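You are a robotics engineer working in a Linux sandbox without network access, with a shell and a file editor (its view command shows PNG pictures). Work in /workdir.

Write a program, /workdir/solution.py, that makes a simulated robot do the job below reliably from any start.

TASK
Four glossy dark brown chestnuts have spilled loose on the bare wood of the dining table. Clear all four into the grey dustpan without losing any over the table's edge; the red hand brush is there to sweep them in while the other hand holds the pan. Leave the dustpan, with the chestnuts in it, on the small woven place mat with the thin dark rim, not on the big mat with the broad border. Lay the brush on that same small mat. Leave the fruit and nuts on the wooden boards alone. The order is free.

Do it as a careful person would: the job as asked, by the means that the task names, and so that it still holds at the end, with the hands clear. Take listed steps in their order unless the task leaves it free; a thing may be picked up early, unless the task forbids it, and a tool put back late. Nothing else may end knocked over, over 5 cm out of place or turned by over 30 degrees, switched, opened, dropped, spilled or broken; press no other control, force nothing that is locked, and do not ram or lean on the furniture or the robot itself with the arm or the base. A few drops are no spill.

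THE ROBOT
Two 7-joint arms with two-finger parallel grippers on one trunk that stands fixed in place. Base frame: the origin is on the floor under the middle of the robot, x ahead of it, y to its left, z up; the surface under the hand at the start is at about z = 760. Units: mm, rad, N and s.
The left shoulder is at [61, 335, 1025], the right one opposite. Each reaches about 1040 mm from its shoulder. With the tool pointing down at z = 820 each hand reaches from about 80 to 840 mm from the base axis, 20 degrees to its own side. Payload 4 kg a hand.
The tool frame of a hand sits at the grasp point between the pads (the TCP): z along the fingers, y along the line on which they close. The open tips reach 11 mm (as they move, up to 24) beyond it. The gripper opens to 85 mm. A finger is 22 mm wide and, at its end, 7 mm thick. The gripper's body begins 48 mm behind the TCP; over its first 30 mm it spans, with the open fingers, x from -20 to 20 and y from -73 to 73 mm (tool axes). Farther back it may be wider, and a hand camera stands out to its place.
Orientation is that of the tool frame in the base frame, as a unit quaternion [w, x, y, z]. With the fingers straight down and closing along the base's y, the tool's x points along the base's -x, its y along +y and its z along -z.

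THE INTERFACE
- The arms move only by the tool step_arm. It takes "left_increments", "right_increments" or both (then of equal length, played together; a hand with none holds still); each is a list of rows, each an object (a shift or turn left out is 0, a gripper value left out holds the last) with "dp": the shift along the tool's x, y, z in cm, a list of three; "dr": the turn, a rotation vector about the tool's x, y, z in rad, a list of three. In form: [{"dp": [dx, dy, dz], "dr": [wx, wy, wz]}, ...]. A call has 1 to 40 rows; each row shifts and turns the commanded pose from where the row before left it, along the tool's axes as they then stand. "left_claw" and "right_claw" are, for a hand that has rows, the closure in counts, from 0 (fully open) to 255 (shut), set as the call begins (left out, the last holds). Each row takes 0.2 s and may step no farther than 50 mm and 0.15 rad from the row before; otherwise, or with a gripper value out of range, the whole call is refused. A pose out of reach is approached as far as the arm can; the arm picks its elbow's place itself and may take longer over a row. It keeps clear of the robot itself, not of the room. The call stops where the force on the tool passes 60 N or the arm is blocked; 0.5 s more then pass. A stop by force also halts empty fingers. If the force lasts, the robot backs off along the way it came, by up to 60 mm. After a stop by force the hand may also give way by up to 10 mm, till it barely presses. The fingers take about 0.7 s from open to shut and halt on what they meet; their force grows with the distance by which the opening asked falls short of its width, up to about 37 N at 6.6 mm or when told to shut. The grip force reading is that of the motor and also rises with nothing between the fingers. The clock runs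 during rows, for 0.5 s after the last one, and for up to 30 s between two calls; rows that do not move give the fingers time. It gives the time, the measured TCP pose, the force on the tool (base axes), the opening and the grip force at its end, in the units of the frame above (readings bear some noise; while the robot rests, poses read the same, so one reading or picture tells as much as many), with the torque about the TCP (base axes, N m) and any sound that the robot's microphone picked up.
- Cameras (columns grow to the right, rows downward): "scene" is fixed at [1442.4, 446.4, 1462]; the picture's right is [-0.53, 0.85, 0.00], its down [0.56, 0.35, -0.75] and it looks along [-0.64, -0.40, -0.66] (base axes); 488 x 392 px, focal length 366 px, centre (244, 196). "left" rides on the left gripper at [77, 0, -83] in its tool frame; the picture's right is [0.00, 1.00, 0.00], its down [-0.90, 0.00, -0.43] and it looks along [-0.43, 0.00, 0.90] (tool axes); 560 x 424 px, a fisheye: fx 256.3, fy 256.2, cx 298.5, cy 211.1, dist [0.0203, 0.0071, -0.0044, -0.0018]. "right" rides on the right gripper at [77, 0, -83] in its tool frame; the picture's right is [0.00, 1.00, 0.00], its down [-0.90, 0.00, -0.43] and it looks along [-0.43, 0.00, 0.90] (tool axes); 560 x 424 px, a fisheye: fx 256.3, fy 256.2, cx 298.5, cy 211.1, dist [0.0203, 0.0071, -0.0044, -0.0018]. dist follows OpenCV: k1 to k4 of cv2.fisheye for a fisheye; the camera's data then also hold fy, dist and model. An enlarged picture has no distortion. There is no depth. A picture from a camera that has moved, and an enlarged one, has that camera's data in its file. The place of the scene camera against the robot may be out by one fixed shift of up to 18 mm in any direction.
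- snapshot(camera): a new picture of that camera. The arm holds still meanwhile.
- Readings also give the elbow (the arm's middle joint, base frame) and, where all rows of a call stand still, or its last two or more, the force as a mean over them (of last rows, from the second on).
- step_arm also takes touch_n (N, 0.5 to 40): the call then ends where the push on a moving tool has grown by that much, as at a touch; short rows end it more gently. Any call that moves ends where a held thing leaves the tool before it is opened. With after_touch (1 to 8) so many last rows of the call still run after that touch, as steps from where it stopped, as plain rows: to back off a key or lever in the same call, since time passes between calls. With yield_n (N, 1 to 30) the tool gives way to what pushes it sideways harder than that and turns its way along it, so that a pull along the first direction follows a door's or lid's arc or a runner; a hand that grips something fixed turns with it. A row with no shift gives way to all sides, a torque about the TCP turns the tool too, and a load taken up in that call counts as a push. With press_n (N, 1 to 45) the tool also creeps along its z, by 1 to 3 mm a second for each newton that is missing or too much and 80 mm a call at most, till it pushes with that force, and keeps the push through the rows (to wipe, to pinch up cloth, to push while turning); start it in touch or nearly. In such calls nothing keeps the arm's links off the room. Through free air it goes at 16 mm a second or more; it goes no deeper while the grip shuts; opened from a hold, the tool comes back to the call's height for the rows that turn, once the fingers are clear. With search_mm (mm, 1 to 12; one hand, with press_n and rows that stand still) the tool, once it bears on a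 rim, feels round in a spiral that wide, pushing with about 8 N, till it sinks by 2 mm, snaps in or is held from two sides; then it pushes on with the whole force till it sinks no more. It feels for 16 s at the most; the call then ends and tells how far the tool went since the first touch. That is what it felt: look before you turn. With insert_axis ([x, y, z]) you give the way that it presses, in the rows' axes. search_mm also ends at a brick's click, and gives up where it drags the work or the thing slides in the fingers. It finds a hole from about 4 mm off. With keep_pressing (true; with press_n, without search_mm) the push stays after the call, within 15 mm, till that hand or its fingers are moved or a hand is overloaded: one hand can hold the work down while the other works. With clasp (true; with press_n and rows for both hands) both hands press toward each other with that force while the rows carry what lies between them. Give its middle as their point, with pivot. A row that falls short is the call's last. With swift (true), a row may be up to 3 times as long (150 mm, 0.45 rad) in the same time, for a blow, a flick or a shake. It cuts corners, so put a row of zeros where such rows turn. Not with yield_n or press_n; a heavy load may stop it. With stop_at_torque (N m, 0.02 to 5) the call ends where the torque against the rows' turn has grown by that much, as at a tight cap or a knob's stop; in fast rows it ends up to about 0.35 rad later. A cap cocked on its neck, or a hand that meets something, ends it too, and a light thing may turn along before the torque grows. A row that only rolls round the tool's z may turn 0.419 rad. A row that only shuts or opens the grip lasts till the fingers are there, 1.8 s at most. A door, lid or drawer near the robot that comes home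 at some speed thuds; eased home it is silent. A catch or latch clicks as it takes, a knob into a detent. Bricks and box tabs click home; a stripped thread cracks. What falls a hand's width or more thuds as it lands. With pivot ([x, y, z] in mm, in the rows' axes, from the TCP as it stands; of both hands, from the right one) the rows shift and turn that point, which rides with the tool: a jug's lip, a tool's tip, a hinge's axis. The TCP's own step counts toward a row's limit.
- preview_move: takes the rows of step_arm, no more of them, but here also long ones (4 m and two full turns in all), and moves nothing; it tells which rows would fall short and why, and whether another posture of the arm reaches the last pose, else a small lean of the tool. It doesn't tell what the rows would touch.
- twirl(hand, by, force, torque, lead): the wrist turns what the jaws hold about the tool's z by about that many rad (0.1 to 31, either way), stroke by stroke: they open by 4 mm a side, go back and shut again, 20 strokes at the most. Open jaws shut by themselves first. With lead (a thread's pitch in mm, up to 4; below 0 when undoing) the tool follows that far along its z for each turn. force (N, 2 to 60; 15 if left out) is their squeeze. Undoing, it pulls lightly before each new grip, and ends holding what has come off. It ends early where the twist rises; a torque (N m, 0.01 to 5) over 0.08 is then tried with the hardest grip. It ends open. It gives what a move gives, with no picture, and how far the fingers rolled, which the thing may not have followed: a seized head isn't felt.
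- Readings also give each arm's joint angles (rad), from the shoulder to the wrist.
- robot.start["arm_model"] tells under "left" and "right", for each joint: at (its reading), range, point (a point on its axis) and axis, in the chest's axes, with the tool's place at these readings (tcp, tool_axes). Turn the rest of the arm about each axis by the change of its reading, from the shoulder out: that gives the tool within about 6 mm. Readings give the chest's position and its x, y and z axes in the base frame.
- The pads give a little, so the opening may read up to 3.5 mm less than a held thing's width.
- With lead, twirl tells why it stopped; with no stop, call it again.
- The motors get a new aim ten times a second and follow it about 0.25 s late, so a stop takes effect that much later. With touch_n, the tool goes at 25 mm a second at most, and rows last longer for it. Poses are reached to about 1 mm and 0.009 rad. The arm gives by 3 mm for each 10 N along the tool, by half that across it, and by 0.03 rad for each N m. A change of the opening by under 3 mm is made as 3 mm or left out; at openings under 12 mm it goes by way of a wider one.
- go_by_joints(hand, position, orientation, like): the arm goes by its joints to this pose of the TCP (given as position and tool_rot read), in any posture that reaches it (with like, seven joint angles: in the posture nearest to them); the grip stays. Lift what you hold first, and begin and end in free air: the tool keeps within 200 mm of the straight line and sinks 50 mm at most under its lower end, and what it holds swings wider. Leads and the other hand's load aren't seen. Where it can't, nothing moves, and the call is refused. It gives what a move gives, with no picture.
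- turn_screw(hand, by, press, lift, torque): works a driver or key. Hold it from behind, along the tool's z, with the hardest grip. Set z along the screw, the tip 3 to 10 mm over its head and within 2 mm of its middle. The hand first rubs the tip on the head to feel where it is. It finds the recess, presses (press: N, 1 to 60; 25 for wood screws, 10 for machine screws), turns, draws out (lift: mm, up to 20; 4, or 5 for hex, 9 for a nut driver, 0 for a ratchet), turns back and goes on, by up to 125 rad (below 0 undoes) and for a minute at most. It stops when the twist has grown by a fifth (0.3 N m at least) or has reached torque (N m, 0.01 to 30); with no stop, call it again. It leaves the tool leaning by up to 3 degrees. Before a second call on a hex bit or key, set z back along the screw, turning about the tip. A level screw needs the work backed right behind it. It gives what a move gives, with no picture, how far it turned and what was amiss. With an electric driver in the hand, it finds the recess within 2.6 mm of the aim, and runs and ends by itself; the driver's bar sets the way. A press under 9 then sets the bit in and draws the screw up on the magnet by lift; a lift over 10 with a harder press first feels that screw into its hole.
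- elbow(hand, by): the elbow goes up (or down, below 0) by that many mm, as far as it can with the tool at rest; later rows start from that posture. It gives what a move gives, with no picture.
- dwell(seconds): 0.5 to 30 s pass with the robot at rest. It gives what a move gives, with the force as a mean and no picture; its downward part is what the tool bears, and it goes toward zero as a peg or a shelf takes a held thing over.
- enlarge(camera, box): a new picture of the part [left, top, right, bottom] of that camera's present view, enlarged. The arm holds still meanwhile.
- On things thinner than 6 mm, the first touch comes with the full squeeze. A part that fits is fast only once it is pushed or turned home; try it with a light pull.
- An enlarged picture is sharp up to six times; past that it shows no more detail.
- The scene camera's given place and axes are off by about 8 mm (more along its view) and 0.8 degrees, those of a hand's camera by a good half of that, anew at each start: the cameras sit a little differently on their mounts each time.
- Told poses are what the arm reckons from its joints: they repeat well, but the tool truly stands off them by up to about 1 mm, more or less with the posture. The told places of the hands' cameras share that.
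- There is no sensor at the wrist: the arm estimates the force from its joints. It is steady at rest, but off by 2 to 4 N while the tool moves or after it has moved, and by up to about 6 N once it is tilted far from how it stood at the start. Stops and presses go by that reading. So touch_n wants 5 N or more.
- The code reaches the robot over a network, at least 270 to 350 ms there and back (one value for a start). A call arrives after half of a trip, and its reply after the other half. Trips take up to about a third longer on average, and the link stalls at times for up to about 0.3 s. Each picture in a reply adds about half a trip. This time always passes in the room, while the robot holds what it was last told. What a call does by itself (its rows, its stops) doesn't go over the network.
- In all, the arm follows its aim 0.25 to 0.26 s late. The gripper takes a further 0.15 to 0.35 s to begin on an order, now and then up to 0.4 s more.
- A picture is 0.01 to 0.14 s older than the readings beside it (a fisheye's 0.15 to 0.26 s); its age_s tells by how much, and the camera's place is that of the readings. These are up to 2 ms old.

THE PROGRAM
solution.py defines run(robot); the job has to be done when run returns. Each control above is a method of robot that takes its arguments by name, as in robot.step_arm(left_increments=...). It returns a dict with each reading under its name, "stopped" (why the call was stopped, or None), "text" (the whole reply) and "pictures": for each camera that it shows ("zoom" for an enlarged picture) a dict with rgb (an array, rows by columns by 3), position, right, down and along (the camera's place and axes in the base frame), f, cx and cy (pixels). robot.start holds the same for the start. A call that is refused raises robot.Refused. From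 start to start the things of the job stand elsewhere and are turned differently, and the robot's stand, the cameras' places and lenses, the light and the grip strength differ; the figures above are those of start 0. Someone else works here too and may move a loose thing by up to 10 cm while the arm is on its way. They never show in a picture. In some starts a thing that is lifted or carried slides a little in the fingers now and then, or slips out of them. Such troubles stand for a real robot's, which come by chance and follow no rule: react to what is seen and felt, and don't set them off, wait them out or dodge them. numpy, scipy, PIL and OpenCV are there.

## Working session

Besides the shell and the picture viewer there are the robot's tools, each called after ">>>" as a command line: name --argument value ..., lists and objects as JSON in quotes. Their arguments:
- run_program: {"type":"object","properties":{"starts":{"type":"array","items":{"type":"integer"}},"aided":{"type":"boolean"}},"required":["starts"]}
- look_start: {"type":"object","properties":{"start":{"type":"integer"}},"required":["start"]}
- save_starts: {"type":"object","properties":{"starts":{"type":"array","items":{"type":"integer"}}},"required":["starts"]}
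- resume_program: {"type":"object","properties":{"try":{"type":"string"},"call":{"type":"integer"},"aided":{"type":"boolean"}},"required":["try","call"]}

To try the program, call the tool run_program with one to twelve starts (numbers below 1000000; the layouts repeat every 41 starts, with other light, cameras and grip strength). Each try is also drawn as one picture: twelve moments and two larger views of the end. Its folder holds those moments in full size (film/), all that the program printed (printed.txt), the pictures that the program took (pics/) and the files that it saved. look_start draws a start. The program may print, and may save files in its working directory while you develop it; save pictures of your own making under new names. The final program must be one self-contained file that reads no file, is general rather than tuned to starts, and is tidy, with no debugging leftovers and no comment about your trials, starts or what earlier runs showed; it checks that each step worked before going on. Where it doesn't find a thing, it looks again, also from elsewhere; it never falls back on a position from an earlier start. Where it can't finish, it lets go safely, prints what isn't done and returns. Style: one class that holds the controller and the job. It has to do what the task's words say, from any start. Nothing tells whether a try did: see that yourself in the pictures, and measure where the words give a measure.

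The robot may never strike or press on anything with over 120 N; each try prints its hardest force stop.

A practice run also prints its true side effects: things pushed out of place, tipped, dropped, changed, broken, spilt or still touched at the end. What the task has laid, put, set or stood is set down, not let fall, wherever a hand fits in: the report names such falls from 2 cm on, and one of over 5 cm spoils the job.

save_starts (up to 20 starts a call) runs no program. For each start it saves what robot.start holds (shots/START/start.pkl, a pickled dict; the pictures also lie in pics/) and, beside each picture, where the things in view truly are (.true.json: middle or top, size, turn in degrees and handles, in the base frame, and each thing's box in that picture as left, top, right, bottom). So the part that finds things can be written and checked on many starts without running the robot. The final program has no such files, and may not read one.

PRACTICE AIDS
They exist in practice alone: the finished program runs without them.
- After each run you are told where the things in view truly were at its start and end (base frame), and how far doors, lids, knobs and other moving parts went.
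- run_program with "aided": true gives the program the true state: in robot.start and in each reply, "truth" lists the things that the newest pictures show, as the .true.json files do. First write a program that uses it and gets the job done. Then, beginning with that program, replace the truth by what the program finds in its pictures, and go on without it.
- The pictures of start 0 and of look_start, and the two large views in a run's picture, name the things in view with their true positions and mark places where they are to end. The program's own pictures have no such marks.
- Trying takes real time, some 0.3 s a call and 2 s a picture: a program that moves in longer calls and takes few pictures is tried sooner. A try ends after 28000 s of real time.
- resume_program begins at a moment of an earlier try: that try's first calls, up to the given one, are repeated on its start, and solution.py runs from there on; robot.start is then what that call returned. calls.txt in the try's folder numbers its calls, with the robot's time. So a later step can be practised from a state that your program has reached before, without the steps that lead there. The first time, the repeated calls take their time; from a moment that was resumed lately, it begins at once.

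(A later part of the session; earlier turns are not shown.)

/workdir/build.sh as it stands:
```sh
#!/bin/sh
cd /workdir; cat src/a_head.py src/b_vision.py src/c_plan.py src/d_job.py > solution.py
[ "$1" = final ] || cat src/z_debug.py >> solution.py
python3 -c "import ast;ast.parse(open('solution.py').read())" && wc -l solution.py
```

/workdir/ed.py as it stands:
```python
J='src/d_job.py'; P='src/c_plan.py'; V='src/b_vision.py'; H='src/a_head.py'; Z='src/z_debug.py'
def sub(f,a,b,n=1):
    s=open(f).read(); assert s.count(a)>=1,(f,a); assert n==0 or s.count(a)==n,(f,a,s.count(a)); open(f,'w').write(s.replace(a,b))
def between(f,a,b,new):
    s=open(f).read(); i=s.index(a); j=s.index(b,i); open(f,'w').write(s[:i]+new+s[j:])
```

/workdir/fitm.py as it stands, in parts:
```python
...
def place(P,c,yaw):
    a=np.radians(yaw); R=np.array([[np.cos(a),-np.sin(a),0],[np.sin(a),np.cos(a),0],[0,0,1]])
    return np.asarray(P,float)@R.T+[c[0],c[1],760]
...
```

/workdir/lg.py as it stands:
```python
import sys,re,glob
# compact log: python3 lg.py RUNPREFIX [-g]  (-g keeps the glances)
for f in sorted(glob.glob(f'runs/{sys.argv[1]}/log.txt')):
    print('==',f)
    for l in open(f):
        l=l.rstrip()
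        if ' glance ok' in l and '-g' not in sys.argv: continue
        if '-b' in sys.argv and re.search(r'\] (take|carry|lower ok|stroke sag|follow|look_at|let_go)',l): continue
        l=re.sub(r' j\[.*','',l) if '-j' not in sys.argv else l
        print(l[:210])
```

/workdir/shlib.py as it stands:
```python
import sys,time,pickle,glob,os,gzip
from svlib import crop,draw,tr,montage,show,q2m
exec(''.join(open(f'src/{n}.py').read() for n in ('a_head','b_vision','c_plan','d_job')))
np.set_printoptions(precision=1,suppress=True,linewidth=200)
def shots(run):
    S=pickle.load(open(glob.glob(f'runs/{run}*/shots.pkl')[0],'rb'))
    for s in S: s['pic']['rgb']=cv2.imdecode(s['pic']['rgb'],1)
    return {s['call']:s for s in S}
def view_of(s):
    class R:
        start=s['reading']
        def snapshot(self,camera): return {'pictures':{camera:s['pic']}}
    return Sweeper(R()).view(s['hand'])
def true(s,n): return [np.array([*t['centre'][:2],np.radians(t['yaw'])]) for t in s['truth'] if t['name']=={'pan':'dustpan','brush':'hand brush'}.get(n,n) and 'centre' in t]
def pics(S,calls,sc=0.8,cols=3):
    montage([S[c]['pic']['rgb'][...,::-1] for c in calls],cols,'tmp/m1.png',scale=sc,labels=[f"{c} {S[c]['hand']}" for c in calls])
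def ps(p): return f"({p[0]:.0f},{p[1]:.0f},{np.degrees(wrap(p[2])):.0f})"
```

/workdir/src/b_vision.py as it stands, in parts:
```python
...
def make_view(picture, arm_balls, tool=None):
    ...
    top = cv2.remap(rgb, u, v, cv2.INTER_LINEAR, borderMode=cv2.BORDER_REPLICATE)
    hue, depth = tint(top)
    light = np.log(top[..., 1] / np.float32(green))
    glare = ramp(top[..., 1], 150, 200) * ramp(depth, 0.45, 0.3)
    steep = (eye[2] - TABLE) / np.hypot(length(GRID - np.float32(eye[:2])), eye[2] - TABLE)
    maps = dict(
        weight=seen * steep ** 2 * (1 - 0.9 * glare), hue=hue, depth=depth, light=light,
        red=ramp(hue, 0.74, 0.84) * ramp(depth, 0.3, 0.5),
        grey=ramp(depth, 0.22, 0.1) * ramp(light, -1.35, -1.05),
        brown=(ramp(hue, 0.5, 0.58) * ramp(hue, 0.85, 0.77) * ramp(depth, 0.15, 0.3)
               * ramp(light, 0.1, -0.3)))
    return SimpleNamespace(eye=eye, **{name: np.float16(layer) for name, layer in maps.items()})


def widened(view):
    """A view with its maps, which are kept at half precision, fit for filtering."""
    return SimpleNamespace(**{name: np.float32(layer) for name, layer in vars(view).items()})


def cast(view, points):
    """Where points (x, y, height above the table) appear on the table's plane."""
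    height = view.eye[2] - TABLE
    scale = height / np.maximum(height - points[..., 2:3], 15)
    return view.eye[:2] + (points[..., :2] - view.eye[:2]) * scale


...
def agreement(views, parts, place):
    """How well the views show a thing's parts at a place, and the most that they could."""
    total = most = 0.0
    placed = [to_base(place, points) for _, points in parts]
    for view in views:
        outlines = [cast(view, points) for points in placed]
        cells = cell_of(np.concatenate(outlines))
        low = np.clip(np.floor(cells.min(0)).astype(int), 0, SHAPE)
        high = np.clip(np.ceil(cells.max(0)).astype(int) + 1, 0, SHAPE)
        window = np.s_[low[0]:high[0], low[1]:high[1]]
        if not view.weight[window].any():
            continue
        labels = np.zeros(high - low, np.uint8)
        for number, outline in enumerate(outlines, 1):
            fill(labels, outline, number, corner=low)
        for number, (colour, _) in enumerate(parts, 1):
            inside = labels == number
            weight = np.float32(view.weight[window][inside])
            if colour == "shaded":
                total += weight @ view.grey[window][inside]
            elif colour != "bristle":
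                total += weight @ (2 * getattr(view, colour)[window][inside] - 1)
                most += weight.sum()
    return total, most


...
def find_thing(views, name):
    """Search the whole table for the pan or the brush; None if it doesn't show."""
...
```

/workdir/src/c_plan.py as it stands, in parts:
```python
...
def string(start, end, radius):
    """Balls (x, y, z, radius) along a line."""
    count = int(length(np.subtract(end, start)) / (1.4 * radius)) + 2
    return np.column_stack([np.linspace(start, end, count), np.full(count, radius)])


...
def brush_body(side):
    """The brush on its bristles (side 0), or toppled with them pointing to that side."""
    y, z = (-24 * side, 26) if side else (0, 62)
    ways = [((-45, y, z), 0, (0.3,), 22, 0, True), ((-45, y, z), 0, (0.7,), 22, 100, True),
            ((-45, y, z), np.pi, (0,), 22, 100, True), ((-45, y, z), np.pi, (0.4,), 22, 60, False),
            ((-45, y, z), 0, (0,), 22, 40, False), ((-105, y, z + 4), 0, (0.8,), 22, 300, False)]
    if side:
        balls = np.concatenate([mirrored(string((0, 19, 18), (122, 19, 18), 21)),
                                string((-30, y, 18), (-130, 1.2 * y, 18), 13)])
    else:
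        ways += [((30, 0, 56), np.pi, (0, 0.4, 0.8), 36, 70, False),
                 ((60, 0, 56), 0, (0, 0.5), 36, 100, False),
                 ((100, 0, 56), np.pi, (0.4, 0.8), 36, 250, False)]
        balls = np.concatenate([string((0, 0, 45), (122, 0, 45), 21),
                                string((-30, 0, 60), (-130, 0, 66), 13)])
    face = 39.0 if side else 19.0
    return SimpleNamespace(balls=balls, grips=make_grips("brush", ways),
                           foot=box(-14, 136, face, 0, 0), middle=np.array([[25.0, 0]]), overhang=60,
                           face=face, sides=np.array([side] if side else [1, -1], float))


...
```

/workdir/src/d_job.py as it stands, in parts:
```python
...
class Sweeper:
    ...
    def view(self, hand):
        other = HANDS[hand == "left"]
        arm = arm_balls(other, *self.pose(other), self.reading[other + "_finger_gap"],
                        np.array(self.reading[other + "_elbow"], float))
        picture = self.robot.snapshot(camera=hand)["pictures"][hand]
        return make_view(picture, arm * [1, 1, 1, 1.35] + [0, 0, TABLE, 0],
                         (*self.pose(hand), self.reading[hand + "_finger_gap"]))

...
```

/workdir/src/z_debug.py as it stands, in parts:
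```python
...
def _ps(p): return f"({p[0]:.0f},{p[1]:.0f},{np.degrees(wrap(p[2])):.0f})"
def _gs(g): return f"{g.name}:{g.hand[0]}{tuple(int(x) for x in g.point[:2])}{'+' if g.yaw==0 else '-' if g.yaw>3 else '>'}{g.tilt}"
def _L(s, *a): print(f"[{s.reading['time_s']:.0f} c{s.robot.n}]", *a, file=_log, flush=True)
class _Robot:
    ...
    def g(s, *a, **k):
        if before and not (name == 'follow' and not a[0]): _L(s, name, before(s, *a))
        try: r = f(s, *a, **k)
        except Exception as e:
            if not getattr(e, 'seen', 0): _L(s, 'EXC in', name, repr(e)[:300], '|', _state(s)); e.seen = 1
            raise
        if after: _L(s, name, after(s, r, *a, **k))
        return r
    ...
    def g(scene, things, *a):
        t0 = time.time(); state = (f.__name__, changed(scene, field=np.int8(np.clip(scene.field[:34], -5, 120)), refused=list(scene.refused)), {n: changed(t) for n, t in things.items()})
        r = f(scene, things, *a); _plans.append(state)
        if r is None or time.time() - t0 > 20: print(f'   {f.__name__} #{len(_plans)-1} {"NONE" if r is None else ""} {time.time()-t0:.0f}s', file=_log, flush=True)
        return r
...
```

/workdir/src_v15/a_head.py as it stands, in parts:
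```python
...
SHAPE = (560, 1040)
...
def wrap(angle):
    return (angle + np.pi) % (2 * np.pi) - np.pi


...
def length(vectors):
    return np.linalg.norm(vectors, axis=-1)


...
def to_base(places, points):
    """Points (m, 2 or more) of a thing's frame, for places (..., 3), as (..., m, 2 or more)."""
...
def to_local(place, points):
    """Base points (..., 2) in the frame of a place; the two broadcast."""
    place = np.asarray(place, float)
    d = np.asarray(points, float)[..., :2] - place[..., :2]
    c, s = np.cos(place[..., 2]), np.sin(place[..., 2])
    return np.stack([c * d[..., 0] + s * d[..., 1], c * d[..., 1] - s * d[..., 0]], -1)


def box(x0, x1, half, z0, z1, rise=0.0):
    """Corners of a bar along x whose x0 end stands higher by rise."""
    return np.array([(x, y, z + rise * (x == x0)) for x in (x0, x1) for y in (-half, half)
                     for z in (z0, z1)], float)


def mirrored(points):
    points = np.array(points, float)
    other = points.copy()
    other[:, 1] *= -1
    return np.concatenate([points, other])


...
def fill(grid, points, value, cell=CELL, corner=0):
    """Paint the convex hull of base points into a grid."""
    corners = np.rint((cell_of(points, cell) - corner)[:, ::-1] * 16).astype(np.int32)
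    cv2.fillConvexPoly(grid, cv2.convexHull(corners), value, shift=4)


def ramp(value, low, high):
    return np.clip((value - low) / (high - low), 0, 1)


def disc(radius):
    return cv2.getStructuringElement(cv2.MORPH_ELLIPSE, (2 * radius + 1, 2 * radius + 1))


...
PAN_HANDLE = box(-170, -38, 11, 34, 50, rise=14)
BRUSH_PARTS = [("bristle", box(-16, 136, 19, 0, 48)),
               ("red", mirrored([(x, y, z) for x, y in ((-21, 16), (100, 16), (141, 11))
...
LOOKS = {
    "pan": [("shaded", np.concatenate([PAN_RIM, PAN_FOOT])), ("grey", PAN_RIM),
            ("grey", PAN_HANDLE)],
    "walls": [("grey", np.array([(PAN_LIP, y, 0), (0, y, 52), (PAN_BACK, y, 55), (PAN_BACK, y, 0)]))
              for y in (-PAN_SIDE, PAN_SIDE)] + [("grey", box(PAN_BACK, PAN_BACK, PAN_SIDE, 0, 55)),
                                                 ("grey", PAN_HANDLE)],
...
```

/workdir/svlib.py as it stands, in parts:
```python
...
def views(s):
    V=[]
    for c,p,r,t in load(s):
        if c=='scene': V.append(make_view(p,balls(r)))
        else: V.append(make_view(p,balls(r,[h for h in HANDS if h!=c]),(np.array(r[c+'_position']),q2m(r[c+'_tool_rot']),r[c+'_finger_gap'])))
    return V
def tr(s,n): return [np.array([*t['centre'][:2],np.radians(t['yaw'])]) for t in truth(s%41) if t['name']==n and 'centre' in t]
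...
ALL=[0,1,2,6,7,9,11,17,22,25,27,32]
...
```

```bash
cd /workdir && python3 lg.py '018*' -g | cut -c1-170
```

```text
== runs/018_start21/log.txt
[90 c20] survey pan(878,-282,-175) brush, bristles left(635,-283,85) nuts (520,-85) load (84,77) (75,-10) (74,15) mat(812,224,0) edge(490,0,0)
   plan_sweep #0 NONE 0s
[90 c20] follow p.Pb
[105 c21] take pan:r(20, -121)-0.75(878,-282,-175)
[112 c25] glance ok  (520,-85) load (84,77) (75,-10) (74,15) Epan(7,-1,0.6 z792 t0) Enuts 4
[120 c29] glance ok  (520,-85) load (84,77) (75,-10) (74,15) Epan(7,-1,0.5 z792 t0) Enuts 4
[136 c33] carry pan (900,-250,-180)(900,-25,-150)(750,250,-90)
[141 c35] lower ok sag 0.4
[151 c38] take pan:l(-85, 0)+0.35(750,249,-90)
[161 c42] glance ok  (520,-85) load (88,78) (83,16) (80,-14) Epan(1,-6,0.1 z795 t0) Enuts 4
[170 c46] glance ok  (520,-85) load (88,78) (83,16) (80,-14) Epan(0,-1,0.0 z795 t0) Enuts 4
[176 c49] carry pan (700,350,-75)
[181 c51] lower ok sag 1.7
[181 c51] take brush:r(-45, -24)+0.3(635,-283,85)
[191 c55] glance ok  (520,-88) load (88,78) (83,16) (80,-14) Ebrush(9,-3,173.1 z778 t90) Enuts 6
[196 c57] EXC in take RuntimeError("the right hand didn't get there: stopped in row 11 (right hand): the force on the tool changed by as much as was asked; the commanded 
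[196 c57] let_go
[235 c79] survey pan(703,349,-75) brush, bristles right(635,-277,-90) nuts (522,-85) load (87,81) (77,-15) (79,13) mat(811,224,0) edge(490,0,0)
[235 c79] follow Pb
[249 c80] take pan:l(-85, 0)+0.35(703,349,-75)
[258 c84] glance ok  (522,-85) load (88,77) (84,11) (81,-19) Epan(1,-5,-0.4 z795 t0) Enuts 7
[266 c88] glance ok  (522,-85) load (88,77) (84,11) (81,-19) Epan(0,-0,-0.4 z795 t0) Enuts 7
[275 c91] carry pan (675,100,-105)(662,96,-120)
[281 c93] lower ok sag 2.9
[281 c93] take brush:r(-45, 24)-0(635,-277,-90)
[289 c97] glance ok  (520,-85) load (88,77) (84,11) (81,-19) Ebrush(3,-1,-1.3 z778 t90) Enuts 4
[298 c101] glance ok  (520,-85) load (88,77) (84,11) (81,-19) Ebrush(1,-6,-4.2 z778 t90) Enuts 4
[305 c104] carry brush, bristles right (564,-193,150)
[305 c106] glance ok  (520,-85) load (88,77) (84,11) (81,-19) Epan(1,-0,-0.1 z796 t1) Ebrush(3,-7,-3.9 z810 t90) Enuts 4
[305 c106] stroke IN 1 cost 1057 (564,-193,150)->(655,-35,150)
[322 c112] carry brush, bristles right (590,-147,150)
[322 c112] stroke sag 0.0
[322 c114] glance ok   load (88,77) (84,11) (81,-19) (64,-32) Epan(1,-0,-0.1 z796 t1) Ebrush(2,-6,-4.0 z810 t90) Enuts
[322 c114] follow P.b.
[335 c117] carry pan (851,194,30)
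[339 c119] lower ok sag 1.2
[357 c125] carry brush, bristles right (631,184,75)
[364 c128] lower ok sag 1.0
[370 c130] let_go
[402 c149] survey pan(853,188,30) brush, bristles right(627,176,78) nuts  load (81,80) (79,12) (83,-36) (71,-12) mat(811,224,0) edge(490,0,0)
[402 c149] END real 1017s pictures 49 mem 356 step_arm 655 go_by_joints 214 snapshot 97 preview_move 21
```

View /workdir/runs/018_start21/film.png

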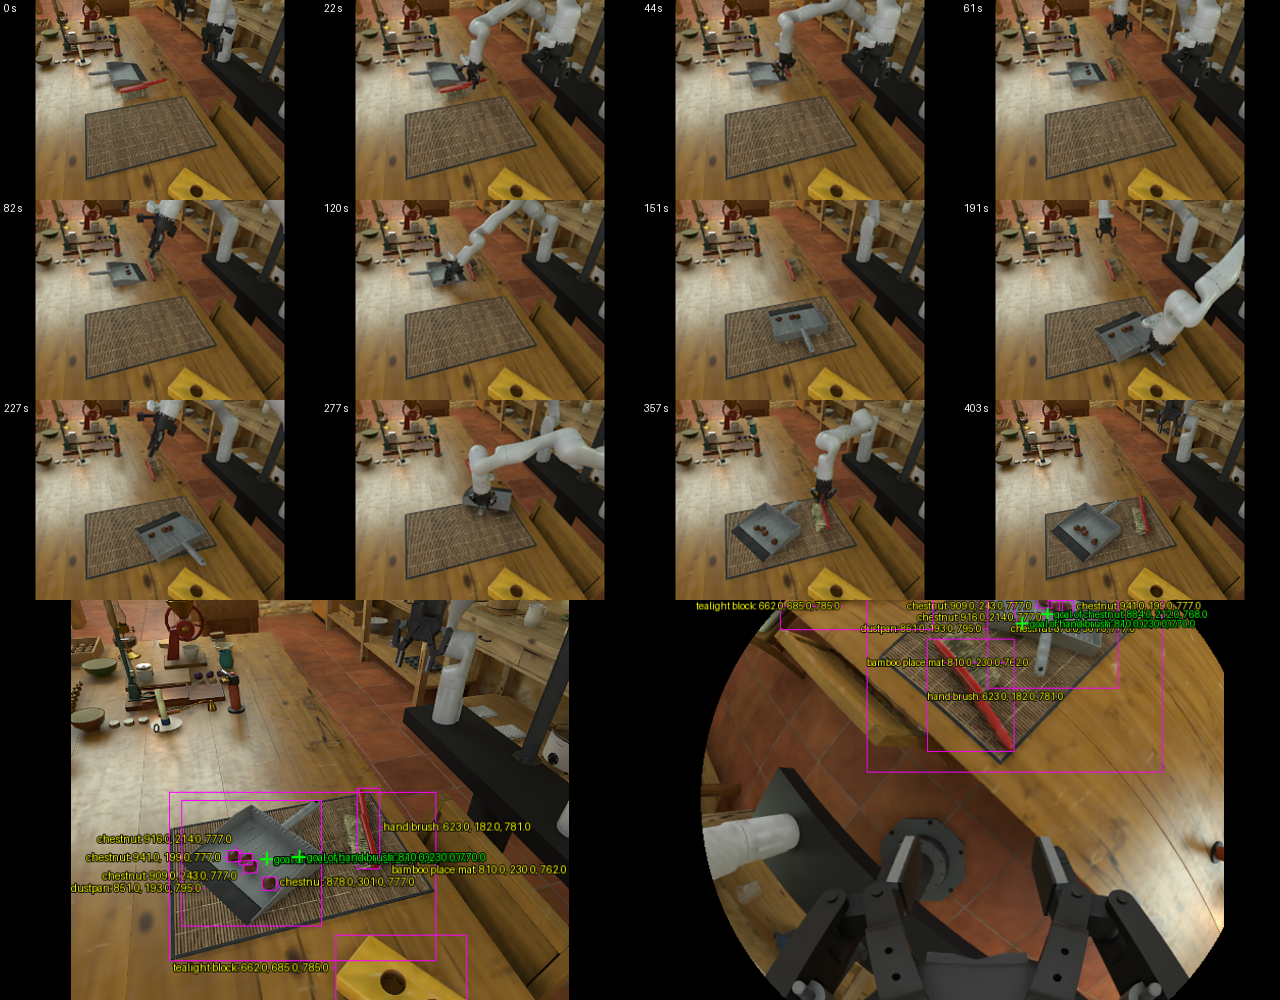

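```bash
cd /workdir && python3 - <<'E'
from shlib import *
import matplotlib
S=shots('018_start21'); calls=sorted(S)
T=np.array([635,-277,-np.pi/2]); 
for c in calls[:13]+[55,97]:
    v=widened(view_of(S[c])); t=true(S[c],'brush')
    if not t: continue
    T=t[0]; lab=np.zeros(SHAPE,np.uint8)
    for k,(col,p) in enumerate(LOOKS['brush, bristles right'],1): fill(lab,cast(v,to_base(T,p)),k)
    m=cv2.erode(np.uint8(lab==1),disc(3))>0; m&=v.weight>0.1
    ring=(cv2.dilate(np.uint8(lab>0),disc(16))>0)&~(cv2.dilate(np.uint8(lab>0),disc(6))>0)&(v.weight>0.1)
    if m.sum()<100: continue
    st=cv2.blur(np.abs(v.light-cv2.blur(v.light,(5,5))),(5,5))
    q=lambda a,m:' '.join(f'{x:.2f}' for x in np.percentile(a[m],[10,50,90]))
    print(c,m.sum(),'hue',q(v.hue,m),'|',q(v.hue,ring),' depth',q(v.depth,m),'|',q(v.depth,ring),' st',q(st,m),'|',q(st,ring))
E
```

```text
Traceback (most recent call last):
  File "<stdin>", line 2, in <module>
ModuleNotFoundError: No module named 'matplotlib'
```

```bash
cd /workdir && cat > tmp/b.py <<'E'
from shlib import *
S=shots('018_start21'); calls=sorted(S)
for c in calls[:13]+[55,97]+calls[-12:]:
    v=widened(view_of(S[c])); t=true(S[c],'brush')
    if not t: continue
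    T=t[0]; lab=np.zeros(SHAPE,np.uint8)
    for k,(col,p) in enumerate(LOOKS['brush, bristles right'],1): fill(lab,cast(v,to_base(T,p)),k)
    m=cv2.erode(np.uint8(lab==1),disc(3))>0; m&=v.weight>0.1
    ring=(cv2.dilate(np.uint8(lab>0),disc(16))>0)&~(cv2.dilate(np.uint8(lab>0),disc(6))>0)&(v.weight>0.1)
    if m.sum()<100: continue
    st=cv2.blur(np.abs(v.light-cv2.blur(v.light,(5,5))),(5,5))
    q=lambda a,m:' '.join(f'{x:.2f}' for x in np.percentile(a[m],[10,50,90]))
    print(c,m.sum(),'hue',q(v.hue,m),'|',q(v.hue,ring),' depth',q(v.depth,m),'|',q(v.depth,ring),' st',q(st,m),'|',q(st,ring))
E
PYTHONPATH=. python3 tmp/b.py
```

```text
Traceback (most recent call last):
  File "/workdir/tmp/b.py", line 1, in <module>
    from shlib import *
  File "/workdir/shlib.py", line 2, in <module>
    from svlib import crop,draw,tr,montage,show,q2m
  File "/workdir/svlib.py", line 2, in <module>
    exec(open('src/a_head.py').read()+open('src/b_vision.py').read())
    ~~~~^^^^^^^^^^^^^^^^^^^^^^^^^^^^^^^^^^^^^^^^^^^^^^^^^^^^^^^^^^^^^
  File "<string>", line 11, in <module>
ModuleNotFoundError: No module named 'cv2'
```

```bash
cd /workdir && python3 - < tmp/b.py
```

```text
4 715 hue 0.05 0.11 0.29 | 0.19 0.34 0.38  depth 0.20 0.28 0.36 | 0.12 0.21 0.27  st 0.01 0.02 0.04 | 0.00 0.01 0.01
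5 884 hue -0.00 0.07 0.15 | 0.39 0.41 0.42  depth 0.25 0.29 0.35 | 0.62 0.66 0.69  st 0.06 0.10 0.15 | 0.01 0.01 0.05
7 1026 hue 0.05 0.10 0.26 | 0.33 0.41 0.44  depth 0.26 0.29 0.38 | 0.21 0.48 0.66  st 0.02 0.04 0.06 | 0.00 0.01 0.05
8 242 hue -0.00 0.04 0.15 | 0.39 0.42 0.44  depth 0.25 0.26 0.30 | 0.47 0.63 0.67  st 0.02 0.03 0.07 | 0.01 0.01 0.06
10 910 hue 0.05 0.09 0.15 | 0.40 0.41 0.43  depth 0.27 0.30 0.33 | 0.55 0.65 0.68  st 0.03 0.05 0.09 | 0.00 0.01 0.05
13 1232 hue 0.04 0.10 0.32 | 0.39 0.42 0.43  depth 0.26 0.29 0.44 | 0.37 0.57 0.63  st 0.01 0.02 0.04 | 0.00 0.01 0.03
14 448 hue 0.03 0.09 0.18 | 0.40 0.41 0.42  depth 0.26 0.29 0.34 | 0.65 0.68 0.70  st 0.03 0.05 0.08 | 0.01 0.01 0.04
20 186 hue 0.06 0.13 0.22 | 0.20 0.42 0.45  depth 0.26 0.28 0.35 | 0.15 0.51 0.64  st 0.02 0.05 0.07 | 0.01 0.02 0.06
55 1112 hue 0.01 0.07 0.17 | 0.39 0.41 0.42  depth 0.25 0.30 0.40 | 0.58 0.66 0.69  st 0.08 0.21 0.39 | 0.01 0.01 0.04
97 1086 hue 0.02 0.08 0.24 | 0.26 0.41 0.43  depth 0.25 0.29 0.34 | 0.18 0.64 0.69  st 0.05 0.09 0.14 | 0.01 0.01 0.05
133 995 hue 0.01 0.06 0.89 | 0.38 0.42 0.44  depth 0.25 0.28 0.59 | 0.35 0.40 0.56  st 0.03 0.05 0.10 | 0.01 0.04 0.07
134 1157 hue 0.05 0.10 0.27 | 0.38 0.41 0.44  depth 0.30 0.32 0.37 | 0.35 0.39 0.60  st 0.01 0.02 0.04 | 0.02 0.03 0.06
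136 1116 hue 0.07 0.12 0.43 | 0.38 0.41 0.44  depth 0.29 0.32 0.38 | 0.36 0.40 0.60  st 0.02 0.04 0.06 | 0.01 0.02 0.07
142 554 hue 0.02 0.09 0.22 | 0.39 0.42 0.44  depth 0.27 0.29 0.33 | 0.37 0.40 0.44  st 0.05 0.06 0.09 | 0.02 0.04 0.07
146 1004 hue 0.09 0.15 0.23 | 0.39 0.43 0.46  depth 0.31 0.33 0.37 | 0.37 0.40 0.43  st 0.03 0.04 0.05 | 0.01 0.02 0.05
148 628 hue 0.02 0.07 0.81 | 0.32 0.38 0.42  depth 0.26 0.28 0.52 | 0.26 0.33 0.38  st 0.01 0.02 0.05 | 0.01 0.01 0.02
149 1094 hue 0.09 0.16 0.28 | 0.38 0.42 0.45  depth 0.31 0.34 0.38 | 0.36 0.41 0.64  st 0.03 0.04 0.07 | 0.01 0.03 0.07
```

```bash
cd /workdir && cat > tmp/bt.py <<'E'
from svlib import *
o=[]
for s in ALL:
    V=views(s)[:-1]; r=find_thing(V,'brush'); T=tr(s,'hand brush')[0]
    e=to_local(T,r.place); o.append((*e,np.degrees(wrap(r.place[2]-T[2])),r.quality,r.look!='brush'))
    if r.look!='brush' or length(e)>12: print(s,r.look,np.round(o[-1],2))
o=np.array(o); print(len(o),'mean',o.mean(0).round(2),'sd',o.std(0).round(2),'max',np.abs(o).max(0).round(2),'minq',o[:,3].min())
E
(python3 - < tmp/bt.py > tmp/bt0.txt 2>&1 &) ; sleep 3; python3 - <<'E'
from ed import *
sub(V,"        grey=ramp(depth, 0.22, 0.1)","        straw=ramp(hue, 0.3, 0.2) * ramp(depth, 0.17, 0.24),\n        grey=ramp(depth, 0.22, 0.1)")
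sub(V,'''            elif colour != "bristle":
''','''            elif colour == "straw":
                total += 0.3 * weight @ view.straw[window][inside]
            else:
''')
sub(H,'("bristle", box(','("straw", box(')
sub(P,'''    if side:
        balls = np.concatenate([mirrored(string((0, 19, 18)''','''    if side:
        ways = [(point, yaw + 0.065 * side, *rest) for point, yaw, *rest in ways]  # the handle's slant
        balls = np.concatenate([mirrored(string((0, 19, 18)''')
sub(Z,"'+' if g.yaw==0 else","'+' if abs(g.yaw)<.1 else")
E
python3 - < tmp/bt.py; cat tmp/bt0.txt; python3 - <<'E'
from shlib import *
S=shots('018_start21'); calls=sorted(S)
for cs in (calls[:12],[55],[97],[c for c in calls if 57<c<80],calls[-12:]):
    r=find_thing([view_of(S[c]) for c in cs],'brush'); print(r.look,ps(r.place),round(r.quality,2),[ps(true(S[c],'brush')[0]) for c in cs if true(S[c],'brush')][0])
E
```

```text
12 mean [ 1.3 -0.8  0.1  0.8  0. ] sd [3.3 2.7 0.3 0.1 0. ] max [6.3 4.5 0.6 0.9 0. ] minq 0.7321174907009386
12 mean [ 1.4 -1.1  0.1  0.8  0. ] sd [3.2 2.6 0.3 0.  0. ] max [6.3 4.5 0.6 0.8 0. ] minq 0.6946562702570739
brush, bristles right (635,-277,-90) 0.76 (636,-273,-89)
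brush, bristles right (635,-277,-90) 1.36 (636,-273,-89)
brush, bristles right (636,-276,-90) 1.17 (636,-273,-89)
brush, bristles right (636,-268,-90) 0.78 (636,-273,-89)
brush, bristles right (628,180,78) 1.11 (623,182,79)
```

```bash
cd /workdir && ./build.sh
```

```text
1688 solution.py
```

>>> run_program --starts '[1036,1046,1057,1044,1049,2031,2035,2042]' --aided true

```text
start 1036: the program ran to its end; ended at 480 s after 200 calls; force stops 0; side effects: mat was pushed out of place; picture: runs/019_start1036/film.png
truly, at the start (base frame, mm): chestnut middle [721.0, -180.0, 769.0], turned 45.0 degrees; dustpan top [950.0, -210.0, 765.0], turned 180.0 degrees; chestnut middle [783.0, -287.0, 770.0], turned -99.0 degrees; chestnut middle [599.0, -319.0, 769.0], turned 122.0 degrees; chestnut middle [729.0, -544.0, 769.0], turned 61.0 degrees; dustpan middle [988.0, -210.0, 792.0], turned 180.0 degrees; bamboo place mat middle [860.0, 230.0, 762.0], turned 90.0 degrees; hand brush middle [965.0, -8.0, 799.0], turned 173.0 degrees
truly, at the end (base frame, mm): chestnut middle [989.0, 200.0, 777.0], turned 163.0 degrees; dustpan top [966.0, 243.0, 768.0], turned -3.0 degrees; chestnut middle [971.0, 236.0, 777.0], turned -78.0 degrees; chestnut middle [1003.0, 230.0, 777.0], turned -114.0 degrees; chestnut middle [1000.0, 270.0, 777.0], turned 134.0 degrees; dustpan middle [928.0, 245.0, 795.0], turned -3.0 degrees; bamboo place mat middle [850.0, 295.0, 762.0], turned 87.0 degrees; hand brush middle [668.0, 243.0, 802.0], turned 57.0 degrees; tealight block middle [712.0, 685.0, 785.0], turned -57.0 degrees
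truly, parts that move: torch spark button slides from 0 (shut) to 4 (open) mm: -0 at the start, -0 to -0 on the way, -0 at the end; torch gas valve turns from 0 (shut) to 90 (open) degrees: 0 at the start, 0 to 0 on the way, 0 at the end
Looking again, as the pan slipped out of the fingers.
Done: the pan with the chestnuts and the brush are on the small mat.

start 1046: the program ran to its end; ended at 373 s after 153 calls; force stops 0; side effects: none; picture: runs/019_start1046/film.png
truly, at the start (base frame, mm): chestnut middle [516.0, -83.0, 769.0], turned -76.0 degrees; dustpan top [843.0, -283.0, 765.0], turned -176.0 degrees; chestnut middle [630.0, -292.0, 770.0], turned -106.0 degrees; chestnut middle [546.0, -289.0, 769.0], turned -163.0 degrees; chestnut middle [546.0, -370.0, 769.0], turned 74.0 degrees; dustpan middle [881.0, -281.0, 792.0], turned -176.0 degrees; bamboo place mat middle [810.0, 230.0, 762.0], turned 90.0 degrees; hand brush middle [750.0, -47.0, 799.0], turned 5.0 degrees
truly, at the end (base frame, mm): chestnut middle [808.0, 237.0, 776.0], turned 58.0 degrees; dustpan top [821.0, 262.0, 768.0], turned 0.0 degrees; chestnut middle [836.0, 296.0, 777.0], turned 2.0 degrees; chestnut middle [836.0, 194.0, 777.0], turned -103.0 degrees; chestnut middle [838.0, 231.0, 777.0], turned -142.0 degrees; dustpan middle [783.0, 262.0, 795.0], turned 0.0 degrees; bamboo place mat middle [810.0, 230.0, 762.0], turned 90.0 degrees; hand brush middle [687.0, 85.0, 802.0], turned 0.0 degrees; tealight block middle [662.0, 685.0, 785.0], turned -57.0 degrees
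truly, parts that move: torch spark button slides from 0 (shut) to 4 (open) mm: -0 at the start, -0 to -0 on the way, -0 at the end; torch gas valve turns from 0 (shut) to 90 (open) degrees: 0 at the start, 0 to 0 on the way, 0 at the end
Done: the pan with the chestnuts and the brush are on the small mat.

start 1057: the program ran to its end; ended at 353 s after 157 calls; force stops 0; side effects: none; picture: runs/019_start1057/film.png
truly, at the start (base frame, mm): chestnut middle [569.0, -176.0, 769.0], turned 148.0 degrees; dustpan top [887.0, -222.0, 765.0], turned 86.0 degrees; chestnut middle [698.0, -422.0, 770.0], turned -71.0 degrees; chestnut middle [699.0, -309.0, 769.0], turned -153.0 degrees; chestnut middle [770.0, -480.0, 769.0], turned -129.0 degrees; dustpan middle [884.0, -260.0, 792.0], turned 86.0 degrees; bamboo place mat middle [860.0, 230.0, 762.0], turned 90.0 degrees; hand brush middle [821.0, -20.0, 799.0], turned -180.0 degrees
truly, at the end (base frame, mm): chestnut middle [986.0, 213.0, 777.0], turned -67.0 degrees; dustpan top [938.0, 219.0, 768.0], turned 15.0 degrees; chestnut middle [979.0, 179.0, 777.0], turned 103.0 degrees; chestnut middle [955.0, 162.0, 777.0], turned -84.0 degrees; chestnut middle [964.0, 260.0, 777.0], turned -58.0 degrees; dustpan middle [901.0, 209.0, 795.0], turned 15.0 degrees; bamboo place mat middle [860.0, 230.0, 762.0], turned 90.0 degrees; hand brush middle [677.0, 216.0, 802.0], turned 75.0 degrees; tealight block middle [712.0, 685.0, 785.0], turned -57.0 degrees
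truly, parts that move: torch spark button slides from 0 (shut) to 4 (open) mm: -0 at the start, -0 to -0 on the way, -0 at the end; torch gas valve turns from 0 (shut) to 90 (open) degrees: 0 at the start, 0 to 0 on the way, 0 at the end
Done: the pan with the chestnuts and the brush are on the small mat.

start 1044: the program ran to its end; ended at 828 s after 364 calls; force stops 0; side effects: none; picture: runs/019_start1044/film.png
truly, at the start (base frame, mm): chestnut middle [439.0, -320.0, 769.0], turned -126.0 degrees; dustpan top [760.0, -765.0, 765.0], turned 120.0 degrees; chestnut middle [516.0, -329.0, 770.0], turned 37.0 degrees; chestnut middle [263.0, -507.0, 769.0], turned -143.0 degrees; chestnut middle [348.0, -683.0, 769.0], turned -22.0 degrees; dustpan middle [779.0, -798.0, 792.0], turned 120.0 degrees; bamboo place mat middle [877.0, -268.0, 762.0], turned 45.0 degrees; hand brush middle [541.0, -516.0, 799.0], turned -165.0 degrees; torch gas valve middle [336.0, -874.0, 887.0], turned to 0.0 degrees (shut 0.0, open 90.0); cook's torch middle [302.0, -883.0, 832.0], turned -25.0 degrees
truly, at the end (base frame, mm): chestnut middle [439.0, -320.0, 769.0], turned -126.0 degrees; dustpan top [753.0, -169.0, 768.0], turned -90.0 degrees; chestnut middle [516.0, -329.0, 770.0], turned 37.0 degrees; chestnut middle [263.0, -507.0, 769.0], turned -143.0 degrees; chestnut middle [348.0, -683.0, 769.0], turned -22.0 degrees; dustpan middle [753.0, -131.0, 795.0], turned -90.0 degrees; bamboo place mat middle [877.0, -268.0, 762.0], turned 45.0 degrees; hand brush middle [642.0, -320.0, 792.0], turned -22.0 degrees
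truly, parts that move: torch gas valve turns from 0 (shut) to 90 (open) degrees: 0 at the start, 0 to 0 on the way, 0 at the end; torch spark button slides from 0 (shut) to 4 (open) mm: -0 at the start, -0 to -0 on the way, -0 at the end; nut cracker lever turns from 0 (shut) to 90 (open) degrees: 0 at the start, 0 to 0 on the way, 0 at the end
Looking again, as a chestnut isn't where it was.
Looking again, as the left hand didn't get there: stopped in row 5 (left hand): the force on the tool changed by as much as was asked; the commanded pose now lies on the row's line, as far along as the tool got.
Looking again, as the left hand didn't get there: stopped in row 6 (left hand): the force on the tool changed by as much as was asked; the commanded pose now lies on the row's line, as far along as the tool got.
Looking again, as the left hand didn't get there: stopped in row 9 (left hand): the force on the tool changed by as much as was asked; the commanded pose now lies on the row's line, as far along as the tool got.
Looking again, as the brush isn't where it was.
Looking again, as can't find the brush.
Looking again, as can't find the brush.
Looking again, as can't find the brush.
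Looking again, as can't find the brush.
Not done: the pan isn't on the small mat; the brush isn't on the small mat; 4 of the chestnuts not in the pan.

start 1049: the program ran to its end; ended at 1259 s after 567 calls; force stops 0; side effects: none; picture: runs/019_start1049/film.png
truly, at the start (base frame, mm): chestnut middle [416.0, -382.0, 769.0], turned -125.0 degrees; dustpan top [661.0, -861.0, 765.0], turned 125.0 degrees; chestnut middle [384.0, -578.0, 770.0], turned -166.0 degrees; chestnut middle [238.0, -571.0, 769.0], turned -127.0 degrees; chestnut middle [473.0, -476.0, 769.0], turned -72.0 degrees; dustpan middle [683.0, -892.0, 792.0], turned 125.0 degrees; bamboo place mat middle [806.0, -339.0, 762.0], turned 45.0 degrees; hand brush middle [575.0, -452.0, 799.0], turned 131.0 degrees; torch gas valve middle [265.0, -945.0, 887.0], turned to 0.0 degrees (shut 0.0, open 90.0); cook's torch middle [231.0, -954.0, 832.0], turned -25.0 degrees
truly, at the end (base frame, mm): chestnut middle [873.0, -365.0, 777.0], turned -164.0 degrees; dustpan top [848.0, -343.0, 768.0], turned -45.0 degrees; chestnut middle [847.0, -349.0, 777.0], turned -157.0 degrees; chestnut middle [841.0, -393.0, 777.0], turned -63.0 degrees; chestnut middle [817.0, -412.0, 777.0], turned -42.0 degrees; dustpan middle [821.0, -316.0, 795.0], turned -45.0 degrees; bamboo place mat middle [806.0, -340.0, 762.0], turned 45.0 degrees; hand brush middle [645.0, -383.0, 802.0], turned 135.0 degrees; torch spark button middle [244.0, -926.0, 908.0], slid to -0.0 (shut 0.0, open 4.0); torch gas valve middle [265.0, -945.0, 887.0], turned to 0.0 degrees (shut 0.0, open 90.0); cook's torch middle [231.0, -954.0, 832.0], turned -25.0 degrees
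truly, parts that move: torch gas valve turns from 0 (shut) to 90 (open) degrees: 0 at the start, 0 to 0 on the way, 0 at the end; torch spark button slides from 0 (shut) to 4 (open) mm: -0 at the start, -0 to -0 on the way, -0 at the end
Looking again, as the pan has slid in the fingers or stands on something.
Looking again, as the pan has slid in the fingers or stands on something.
Looking again, as the pan has slid in the fingers or stands on something.
Looking again, as the pan has slid in the fingers or stands on something.
Done: the pan with the chestnuts and the brush are on the small mat.

start 2031: the program ran to its end; ended at 1209 s after 543 calls; force stops 0; side effects: none; picture: runs/019_start2031/film.png
truly, at the start (base frame, mm): chestnut middle [544.0, 323.0, 769.0], turned 144.0 degrees; dustpan top [774.0, 676.0, 765.0], turned -144.0 degrees; chestnut middle [431.0, 397.0, 770.0], turned 60.0 degrees; chestnut middle [764.0, 146.0, 769.0], turned -176.0 degrees; chestnut middle [710.0, 317.0, 769.0], turned -103.0 degrees; dustpan middle [805.0, 699.0, 792.0], turned -144.0 degrees; bamboo place mat middle [410.0, 806.0, 762.0], turned 135.0 degrees; hand brush middle [420.0, 508.0, 799.0], turned 48.0 degrees
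truly, at the end (base frame, mm): chestnut middle [535.0, 845.0, 777.0], turned -140.0 degrees; dustpan top [475.0, 870.0, 768.0], turned 45.0 degrees; chestnut middle [496.0, 907.0, 777.0], turned -1.0 degrees; chestnut middle [500.0, 871.0, 777.0], turned -129.0 degrees; chestnut middle [506.0, 839.0, 777.0], turned -55.0 degrees; dustpan middle [449.0, 844.0, 795.0], turned 45.0 degrees; bamboo place mat middle [410.0, 806.0, 762.0], turned 135.0 degrees; hand brush middle [272.0, 672.0, 802.0], turned -45.0 degrees
truly, parts that move: torch spark button slides from 0 (shut) to 4 (open) mm: -0 at the start, -0 to -0 on the way, -0 at the end; torch gas valve turns from 0 (shut) to 90 (open) degrees: 0 at the start, 0 to 0 on the way, 0 at the end
Looking again, as the fingers missed the brush.
Looking again, as the fingers missed the brush.
Looking again, as it found no way there; nothing moved.
Looking again, as the pan has slid in the fingers or stands on something.
Looking again, as the pan has slid in the fingers or stands on something.
Done: the pan with the chestnuts and the brush are on the small mat.

start 2035: the program ran to its end; ended at 662 s after 289 calls; force stops 0; side effects: none; picture: runs/019_start2035/film.png
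truly, at the start (base frame, mm): chestnut middle [515.0, -103.0, 769.0], turned -135.0 degrees; dustpan top [831.0, -277.0, 765.0], turned 86.0 degrees; chestnut middle [538.0, -222.0, 770.0], turned 26.0 degrees; chestnut middle [511.0, -321.0, 769.0], turned 139.0 degrees; chestnut middle [677.0, -530.0, 769.0], turned 108.0 degrees; dustpan middle [828.0, -315.0, 792.0], turned 86.0 degrees; bamboo place mat middle [810.0, 230.0, 762.0], turned 90.0 degrees; hand brush middle [771.0, -20.0, 799.0], turned -180.0 degrees
truly, at the end (base frame, mm): chestnut middle [905.0, 209.0, 777.0], turned -35.0 degrees; dustpan top [880.0, 246.0, 768.0], turned -15.0 degrees; chestnut middle [914.0, 242.0, 777.0], turned 91.0 degrees; chestnut middle [874.0, 215.0, 777.0], turned -165.0 degrees; chestnut middle [880.0, 243.0, 777.0], turned -166.0 degrees; dustpan middle [844.0, 256.0, 795.0], turned -15.0 degrees; bamboo place mat middle [810.0, 230.0, 762.0], turned 90.0 degrees; hand brush middle [582.0, 209.0, 802.0], turned 90.0 degrees; tealight block middle [662.0, 685.0, 785.0], turned -57.0 degrees
truly, parts that move: torch spark button slides from 0 (shut) to 4 (open) mm: -0 at the start, -0 to -0 on the way, -0 at the end; torch gas valve turns from 0 (shut) to 90 (open) degrees: 0 at the start, 0 to 0 on the way, 0 at the end
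Done: the pan with the chestnuts and the brush are on the small mat.

start 2042: the program ran to its end; ended at 575 s after 257 calls; force stops 0; side effects: none; picture: runs/019_start2042/film.png
truly, at the start (base frame, mm): chestnut middle [603.0, -278.0, 769.0], turned 56.0 degrees; dustpan top [868.0, -176.0, 765.0], turned -180.0 degrees; chestnut middle [560.0, -33.0, 770.0], turned -178.0 degrees; chestnut middle [520.0, -230.0, 769.0], turned 113.0 degrees; chestnut middle [648.0, -405.0, 769.0], turned -108.0 degrees; dustpan middle [906.0, -176.0, 792.0], turned -180.0 degrees; bamboo place mat middle [810.0, 230.0, 762.0], turned 90.0 degrees; hand brush middle [761.0, 10.0, 799.0], turned -178.0 degrees
truly, at the end (base frame, mm): chestnut middle [929.0, 199.0, 777.0], turned 149.0 degrees; dustpan top [918.0, 228.0, 768.0], turned 0.0 degrees; chestnut middle [943.0, 229.0, 777.0], turned -92.0 degrees; chestnut middle [928.0, 261.0, 777.0], turned 93.0 degrees; chestnut middle [905.0, 237.0, 776.0], turned -4.0 degrees; dustpan middle [881.0, 228.0, 795.0], turned 0.0 degrees; bamboo place mat middle [810.0, 230.0, 762.0], turned 90.0 degrees; hand brush middle [617.0, 223.0, 802.0], turned 90.0 degrees; tealight block middle [662.0, 685.0, 785.0], turned -57.0 degrees
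truly, parts that move: torch spark button slides from 0 (shut) to 4 (open) mm: -0 at the start, -0 to -0 on the way, -0 at the end; torch gas valve turns from 0 (shut) to 90 (open) degrees: 0 at the start, 0 to 0 on the way, 0 at the end
Looking again, as the pan has shifted in the fingers.
Done: the pan with the chestnuts and the brush are on the small mat.
```

```bash
cd /workdir; python3 lg.py '019_start1036' | cut -c1-170 | sed -n '2,24p'; python3 lg.py '019_start1044' -g | cut -c1-190 | head -48
```

```text
[37 c19] survey pan(993,-208,-180) brush(967,-5,173) nuts (602,-318) (788,-285) (738,-542) (725,-178) load  mat(864,226,0) edge(540,4,0)
[37 c19] follow b.p.Pb
[61 c20] take brush:r(100, 0)-0.8(967,-5,173)
[90 c31] carry brush (725,-50,-135)(650,-150,-90)(675,-350,-90)
[94 c33] lower ok sag 1.2
[98 c35] take pan:r(20, 121)-0.75(993,-208,-180)
   c46 STOP stopped in row 17 (right hand): the held thing left the tool; the commanded pose is now the measured one
[122 c46] EXC in carry RuntimeError('the pan slipped out of the fingers') | pan(884,4,-172) brush(677,-351,-90) nuts (790,-285) (602,-318) (738,-542) (725,-178) load
[122 c46] let_go
[155 c66] survey pan(942,-20,177) brush(682,-356,-90) nuts (788,-285) (602,-315) (735,-540) (725,-178) load  mat(852,286,177) edge(540,4,0)
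[155 c66] follow P.Pb
[170 c67] take pan:l(20, -121)-0.75(942,-20,177)
[195 c78] carry pan (700,75,-90)
[204 c82] lower ok sag 5.8
[208 c84] take pan:l(-85, 0)+0.75(700,74,-90)
[236 c95] carry pan (702,35,-75)
[242 c97] lower ok sag -2.0
[242 c97] take brush:r(-45, 0)+0.3(682,-356,-90)
[267 c108] carry brush (775,-350,-30)(775,-350,0)(743,-352,15)
[273 c110] lower ok sag 0.5
[273 c112] stroke IN 2 cost 352 (743,-352,15)->(669,-74,15)
[294 c119] carry brush (701,-199,15)
[294 c119] stroke sag 0.5
== runs/019_start1044/log.txt
[36 c19] look_at [ 220. -840.]
[46 c22] look_at [ 110. -480.]
[49 c24] survey pan(788,-798,121) brush(546,-510,-165) nuts (442,-315) (518,-325) (360,-680) (275,-495) load  mat(880,-263,-45) edge(361,-309,-41)
   plan_sweep #0  22s
[49 c24] follow b.p.Pb
[49 c24] take brush:r(-45, 0)+0.3(546,-510,-165)
[81 c28] EXC in glance RuntimeError("a chestnut isn't where it was") | pan(788,-798,121) brush(537,-520,-165) nuts (435,-322) (512,-330) (275,-495) load
[81 c28] let_go
[118 c48] look_at [ 180. -750.]
[127 c51] survey pan(787,-796,120) brush(543,-509,-167) nuts (442,-315) (518,-325) (275,-495) (360,-678) load  mat(880,-264,135) edge(361,-309,-41)
[127 c51] follow p.Pb
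[127 c51] take pan:r(20, 121)-0.75(787,-796,120)
[149 c55] glance ok  (442,-315) (518,-325) (275,-495) (360,-678) load  Epan(-0,-5,0.3 z792 t0) Enuts 6 4 17 13
[158 c59] glance ok  (442,-315) (518,-325) (275,-495) (360,-678) load  Epan(-0,-0,-0.4 z792 t0) Enuts 6 4 17 13
[172 c63] carry pan (900,-475,-180)(825,-250,-150)(675,-75,-105)
[178 c65] lower ok sag 2.1
[188 c68] take pan:l(-85, 0)+0.75(675,-81,-103)
[198 c72] glance ok  (518,-325) (442,-315) (275,-495) (360,-678) load  Epan(-0,1,0.2 z795 t0) Enuts 4 6 17 13
[202 c74] EXC in take RuntimeError("the left hand didn't get there: stopped in row 5 (left hand): the force on the tool changed by as much as was asked; the commanded pose now lies on the ro
[202 c74] let_go
[236 c94] look_at [ 250. -670.]
[245 c97] look_at [   10. -1100.]
[250 c100] survey pan(677,-79,-101) brush(545,-510,-166) nuts (518,-328) (445,-315) (360,-678) (275,-495) load  mat(882,-266,136) edge(362,-307,-40)
[250 c100] follow Pb
[262 c101] take pan:l(-85, 0)+0.75(677,-79,-101)
[270 c105] glance ok  (518,-328) (445,-315) (275,-495) (360,-678) load  Epan(-1,4,1.0 z795 t0) Enuts 2 8 17 13
[276 c107] EXC in take RuntimeError("the left hand didn't get there: stopped in row 6 (left hand): the force on the tool changed by as much as was asked; the commanded pose now lies on the r
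[276 c107] let_go
[310 c127] look_at [ 250. -660.]
[318 c130] look_at [    0. -1070.]
[323 c133] survey pan(678,-79,-101) brush(545,-511,-166) nuts (445,-315) (518,-328) (275,-495) (360,-678) load  mat(882,-266,136) edge(362,-307,-40)
[323 c133] follow P.Pb
[334 c134] take pan:l(-85, 0)+0.35(678,-79,-101)
[344 c138] glance ok  (445,-315) (518,-328) (275,-495) (360,-678) load  Epan(-4,1,-0.3 z795 t0) Enuts 8 2 17 13
[349 c140] EXC in take RuntimeError("the left hand didn't get there: stopped in row 9 (left hand): the force on the tool changed by as much as was asked; the commanded pose now lies on the r
[349 c140] let_go
[382 c160] look_at [ 250. -670.]
[391 c163] look_at [    0. -1090.]
[396 c166] survey pan(678,-79,-101) brush(546,-510,-166) nuts (445,-315) (518,-328) (360,-678) (275,-495) load  mat(882,-266,136) edge(359,-307,-41)
[396 c166] follow p.Pb
[396 c166] take pan:r(20, -121)-0(678,-79,-101)
[415 c170] glance ok  (445,-315) (518,-328) (360,-678) (275,-495) load  Epan(-4,-2,-1.0 z795 t0) Enuts 8 2 13 17
[424 c174] glance ok  (445,-315) (518,-328) (360,-678) (275,-495) load  Epan(-6,-1,-0.8 z795 t0) Enuts 8 2 13 17
[430 c177] carry pan (750,-125,-90)
[437 c179] lower ok sag 0.4
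[446 c182] take pan:l(-85, 0)+0.75(751,-126,-90)
[456 c186] glance CHANGED  (518,-328) (445,-315) (632,-42) (360,-678) load  Epan(-3,1,-0.0 z795 t0) Enuts 2 8 309 13
```

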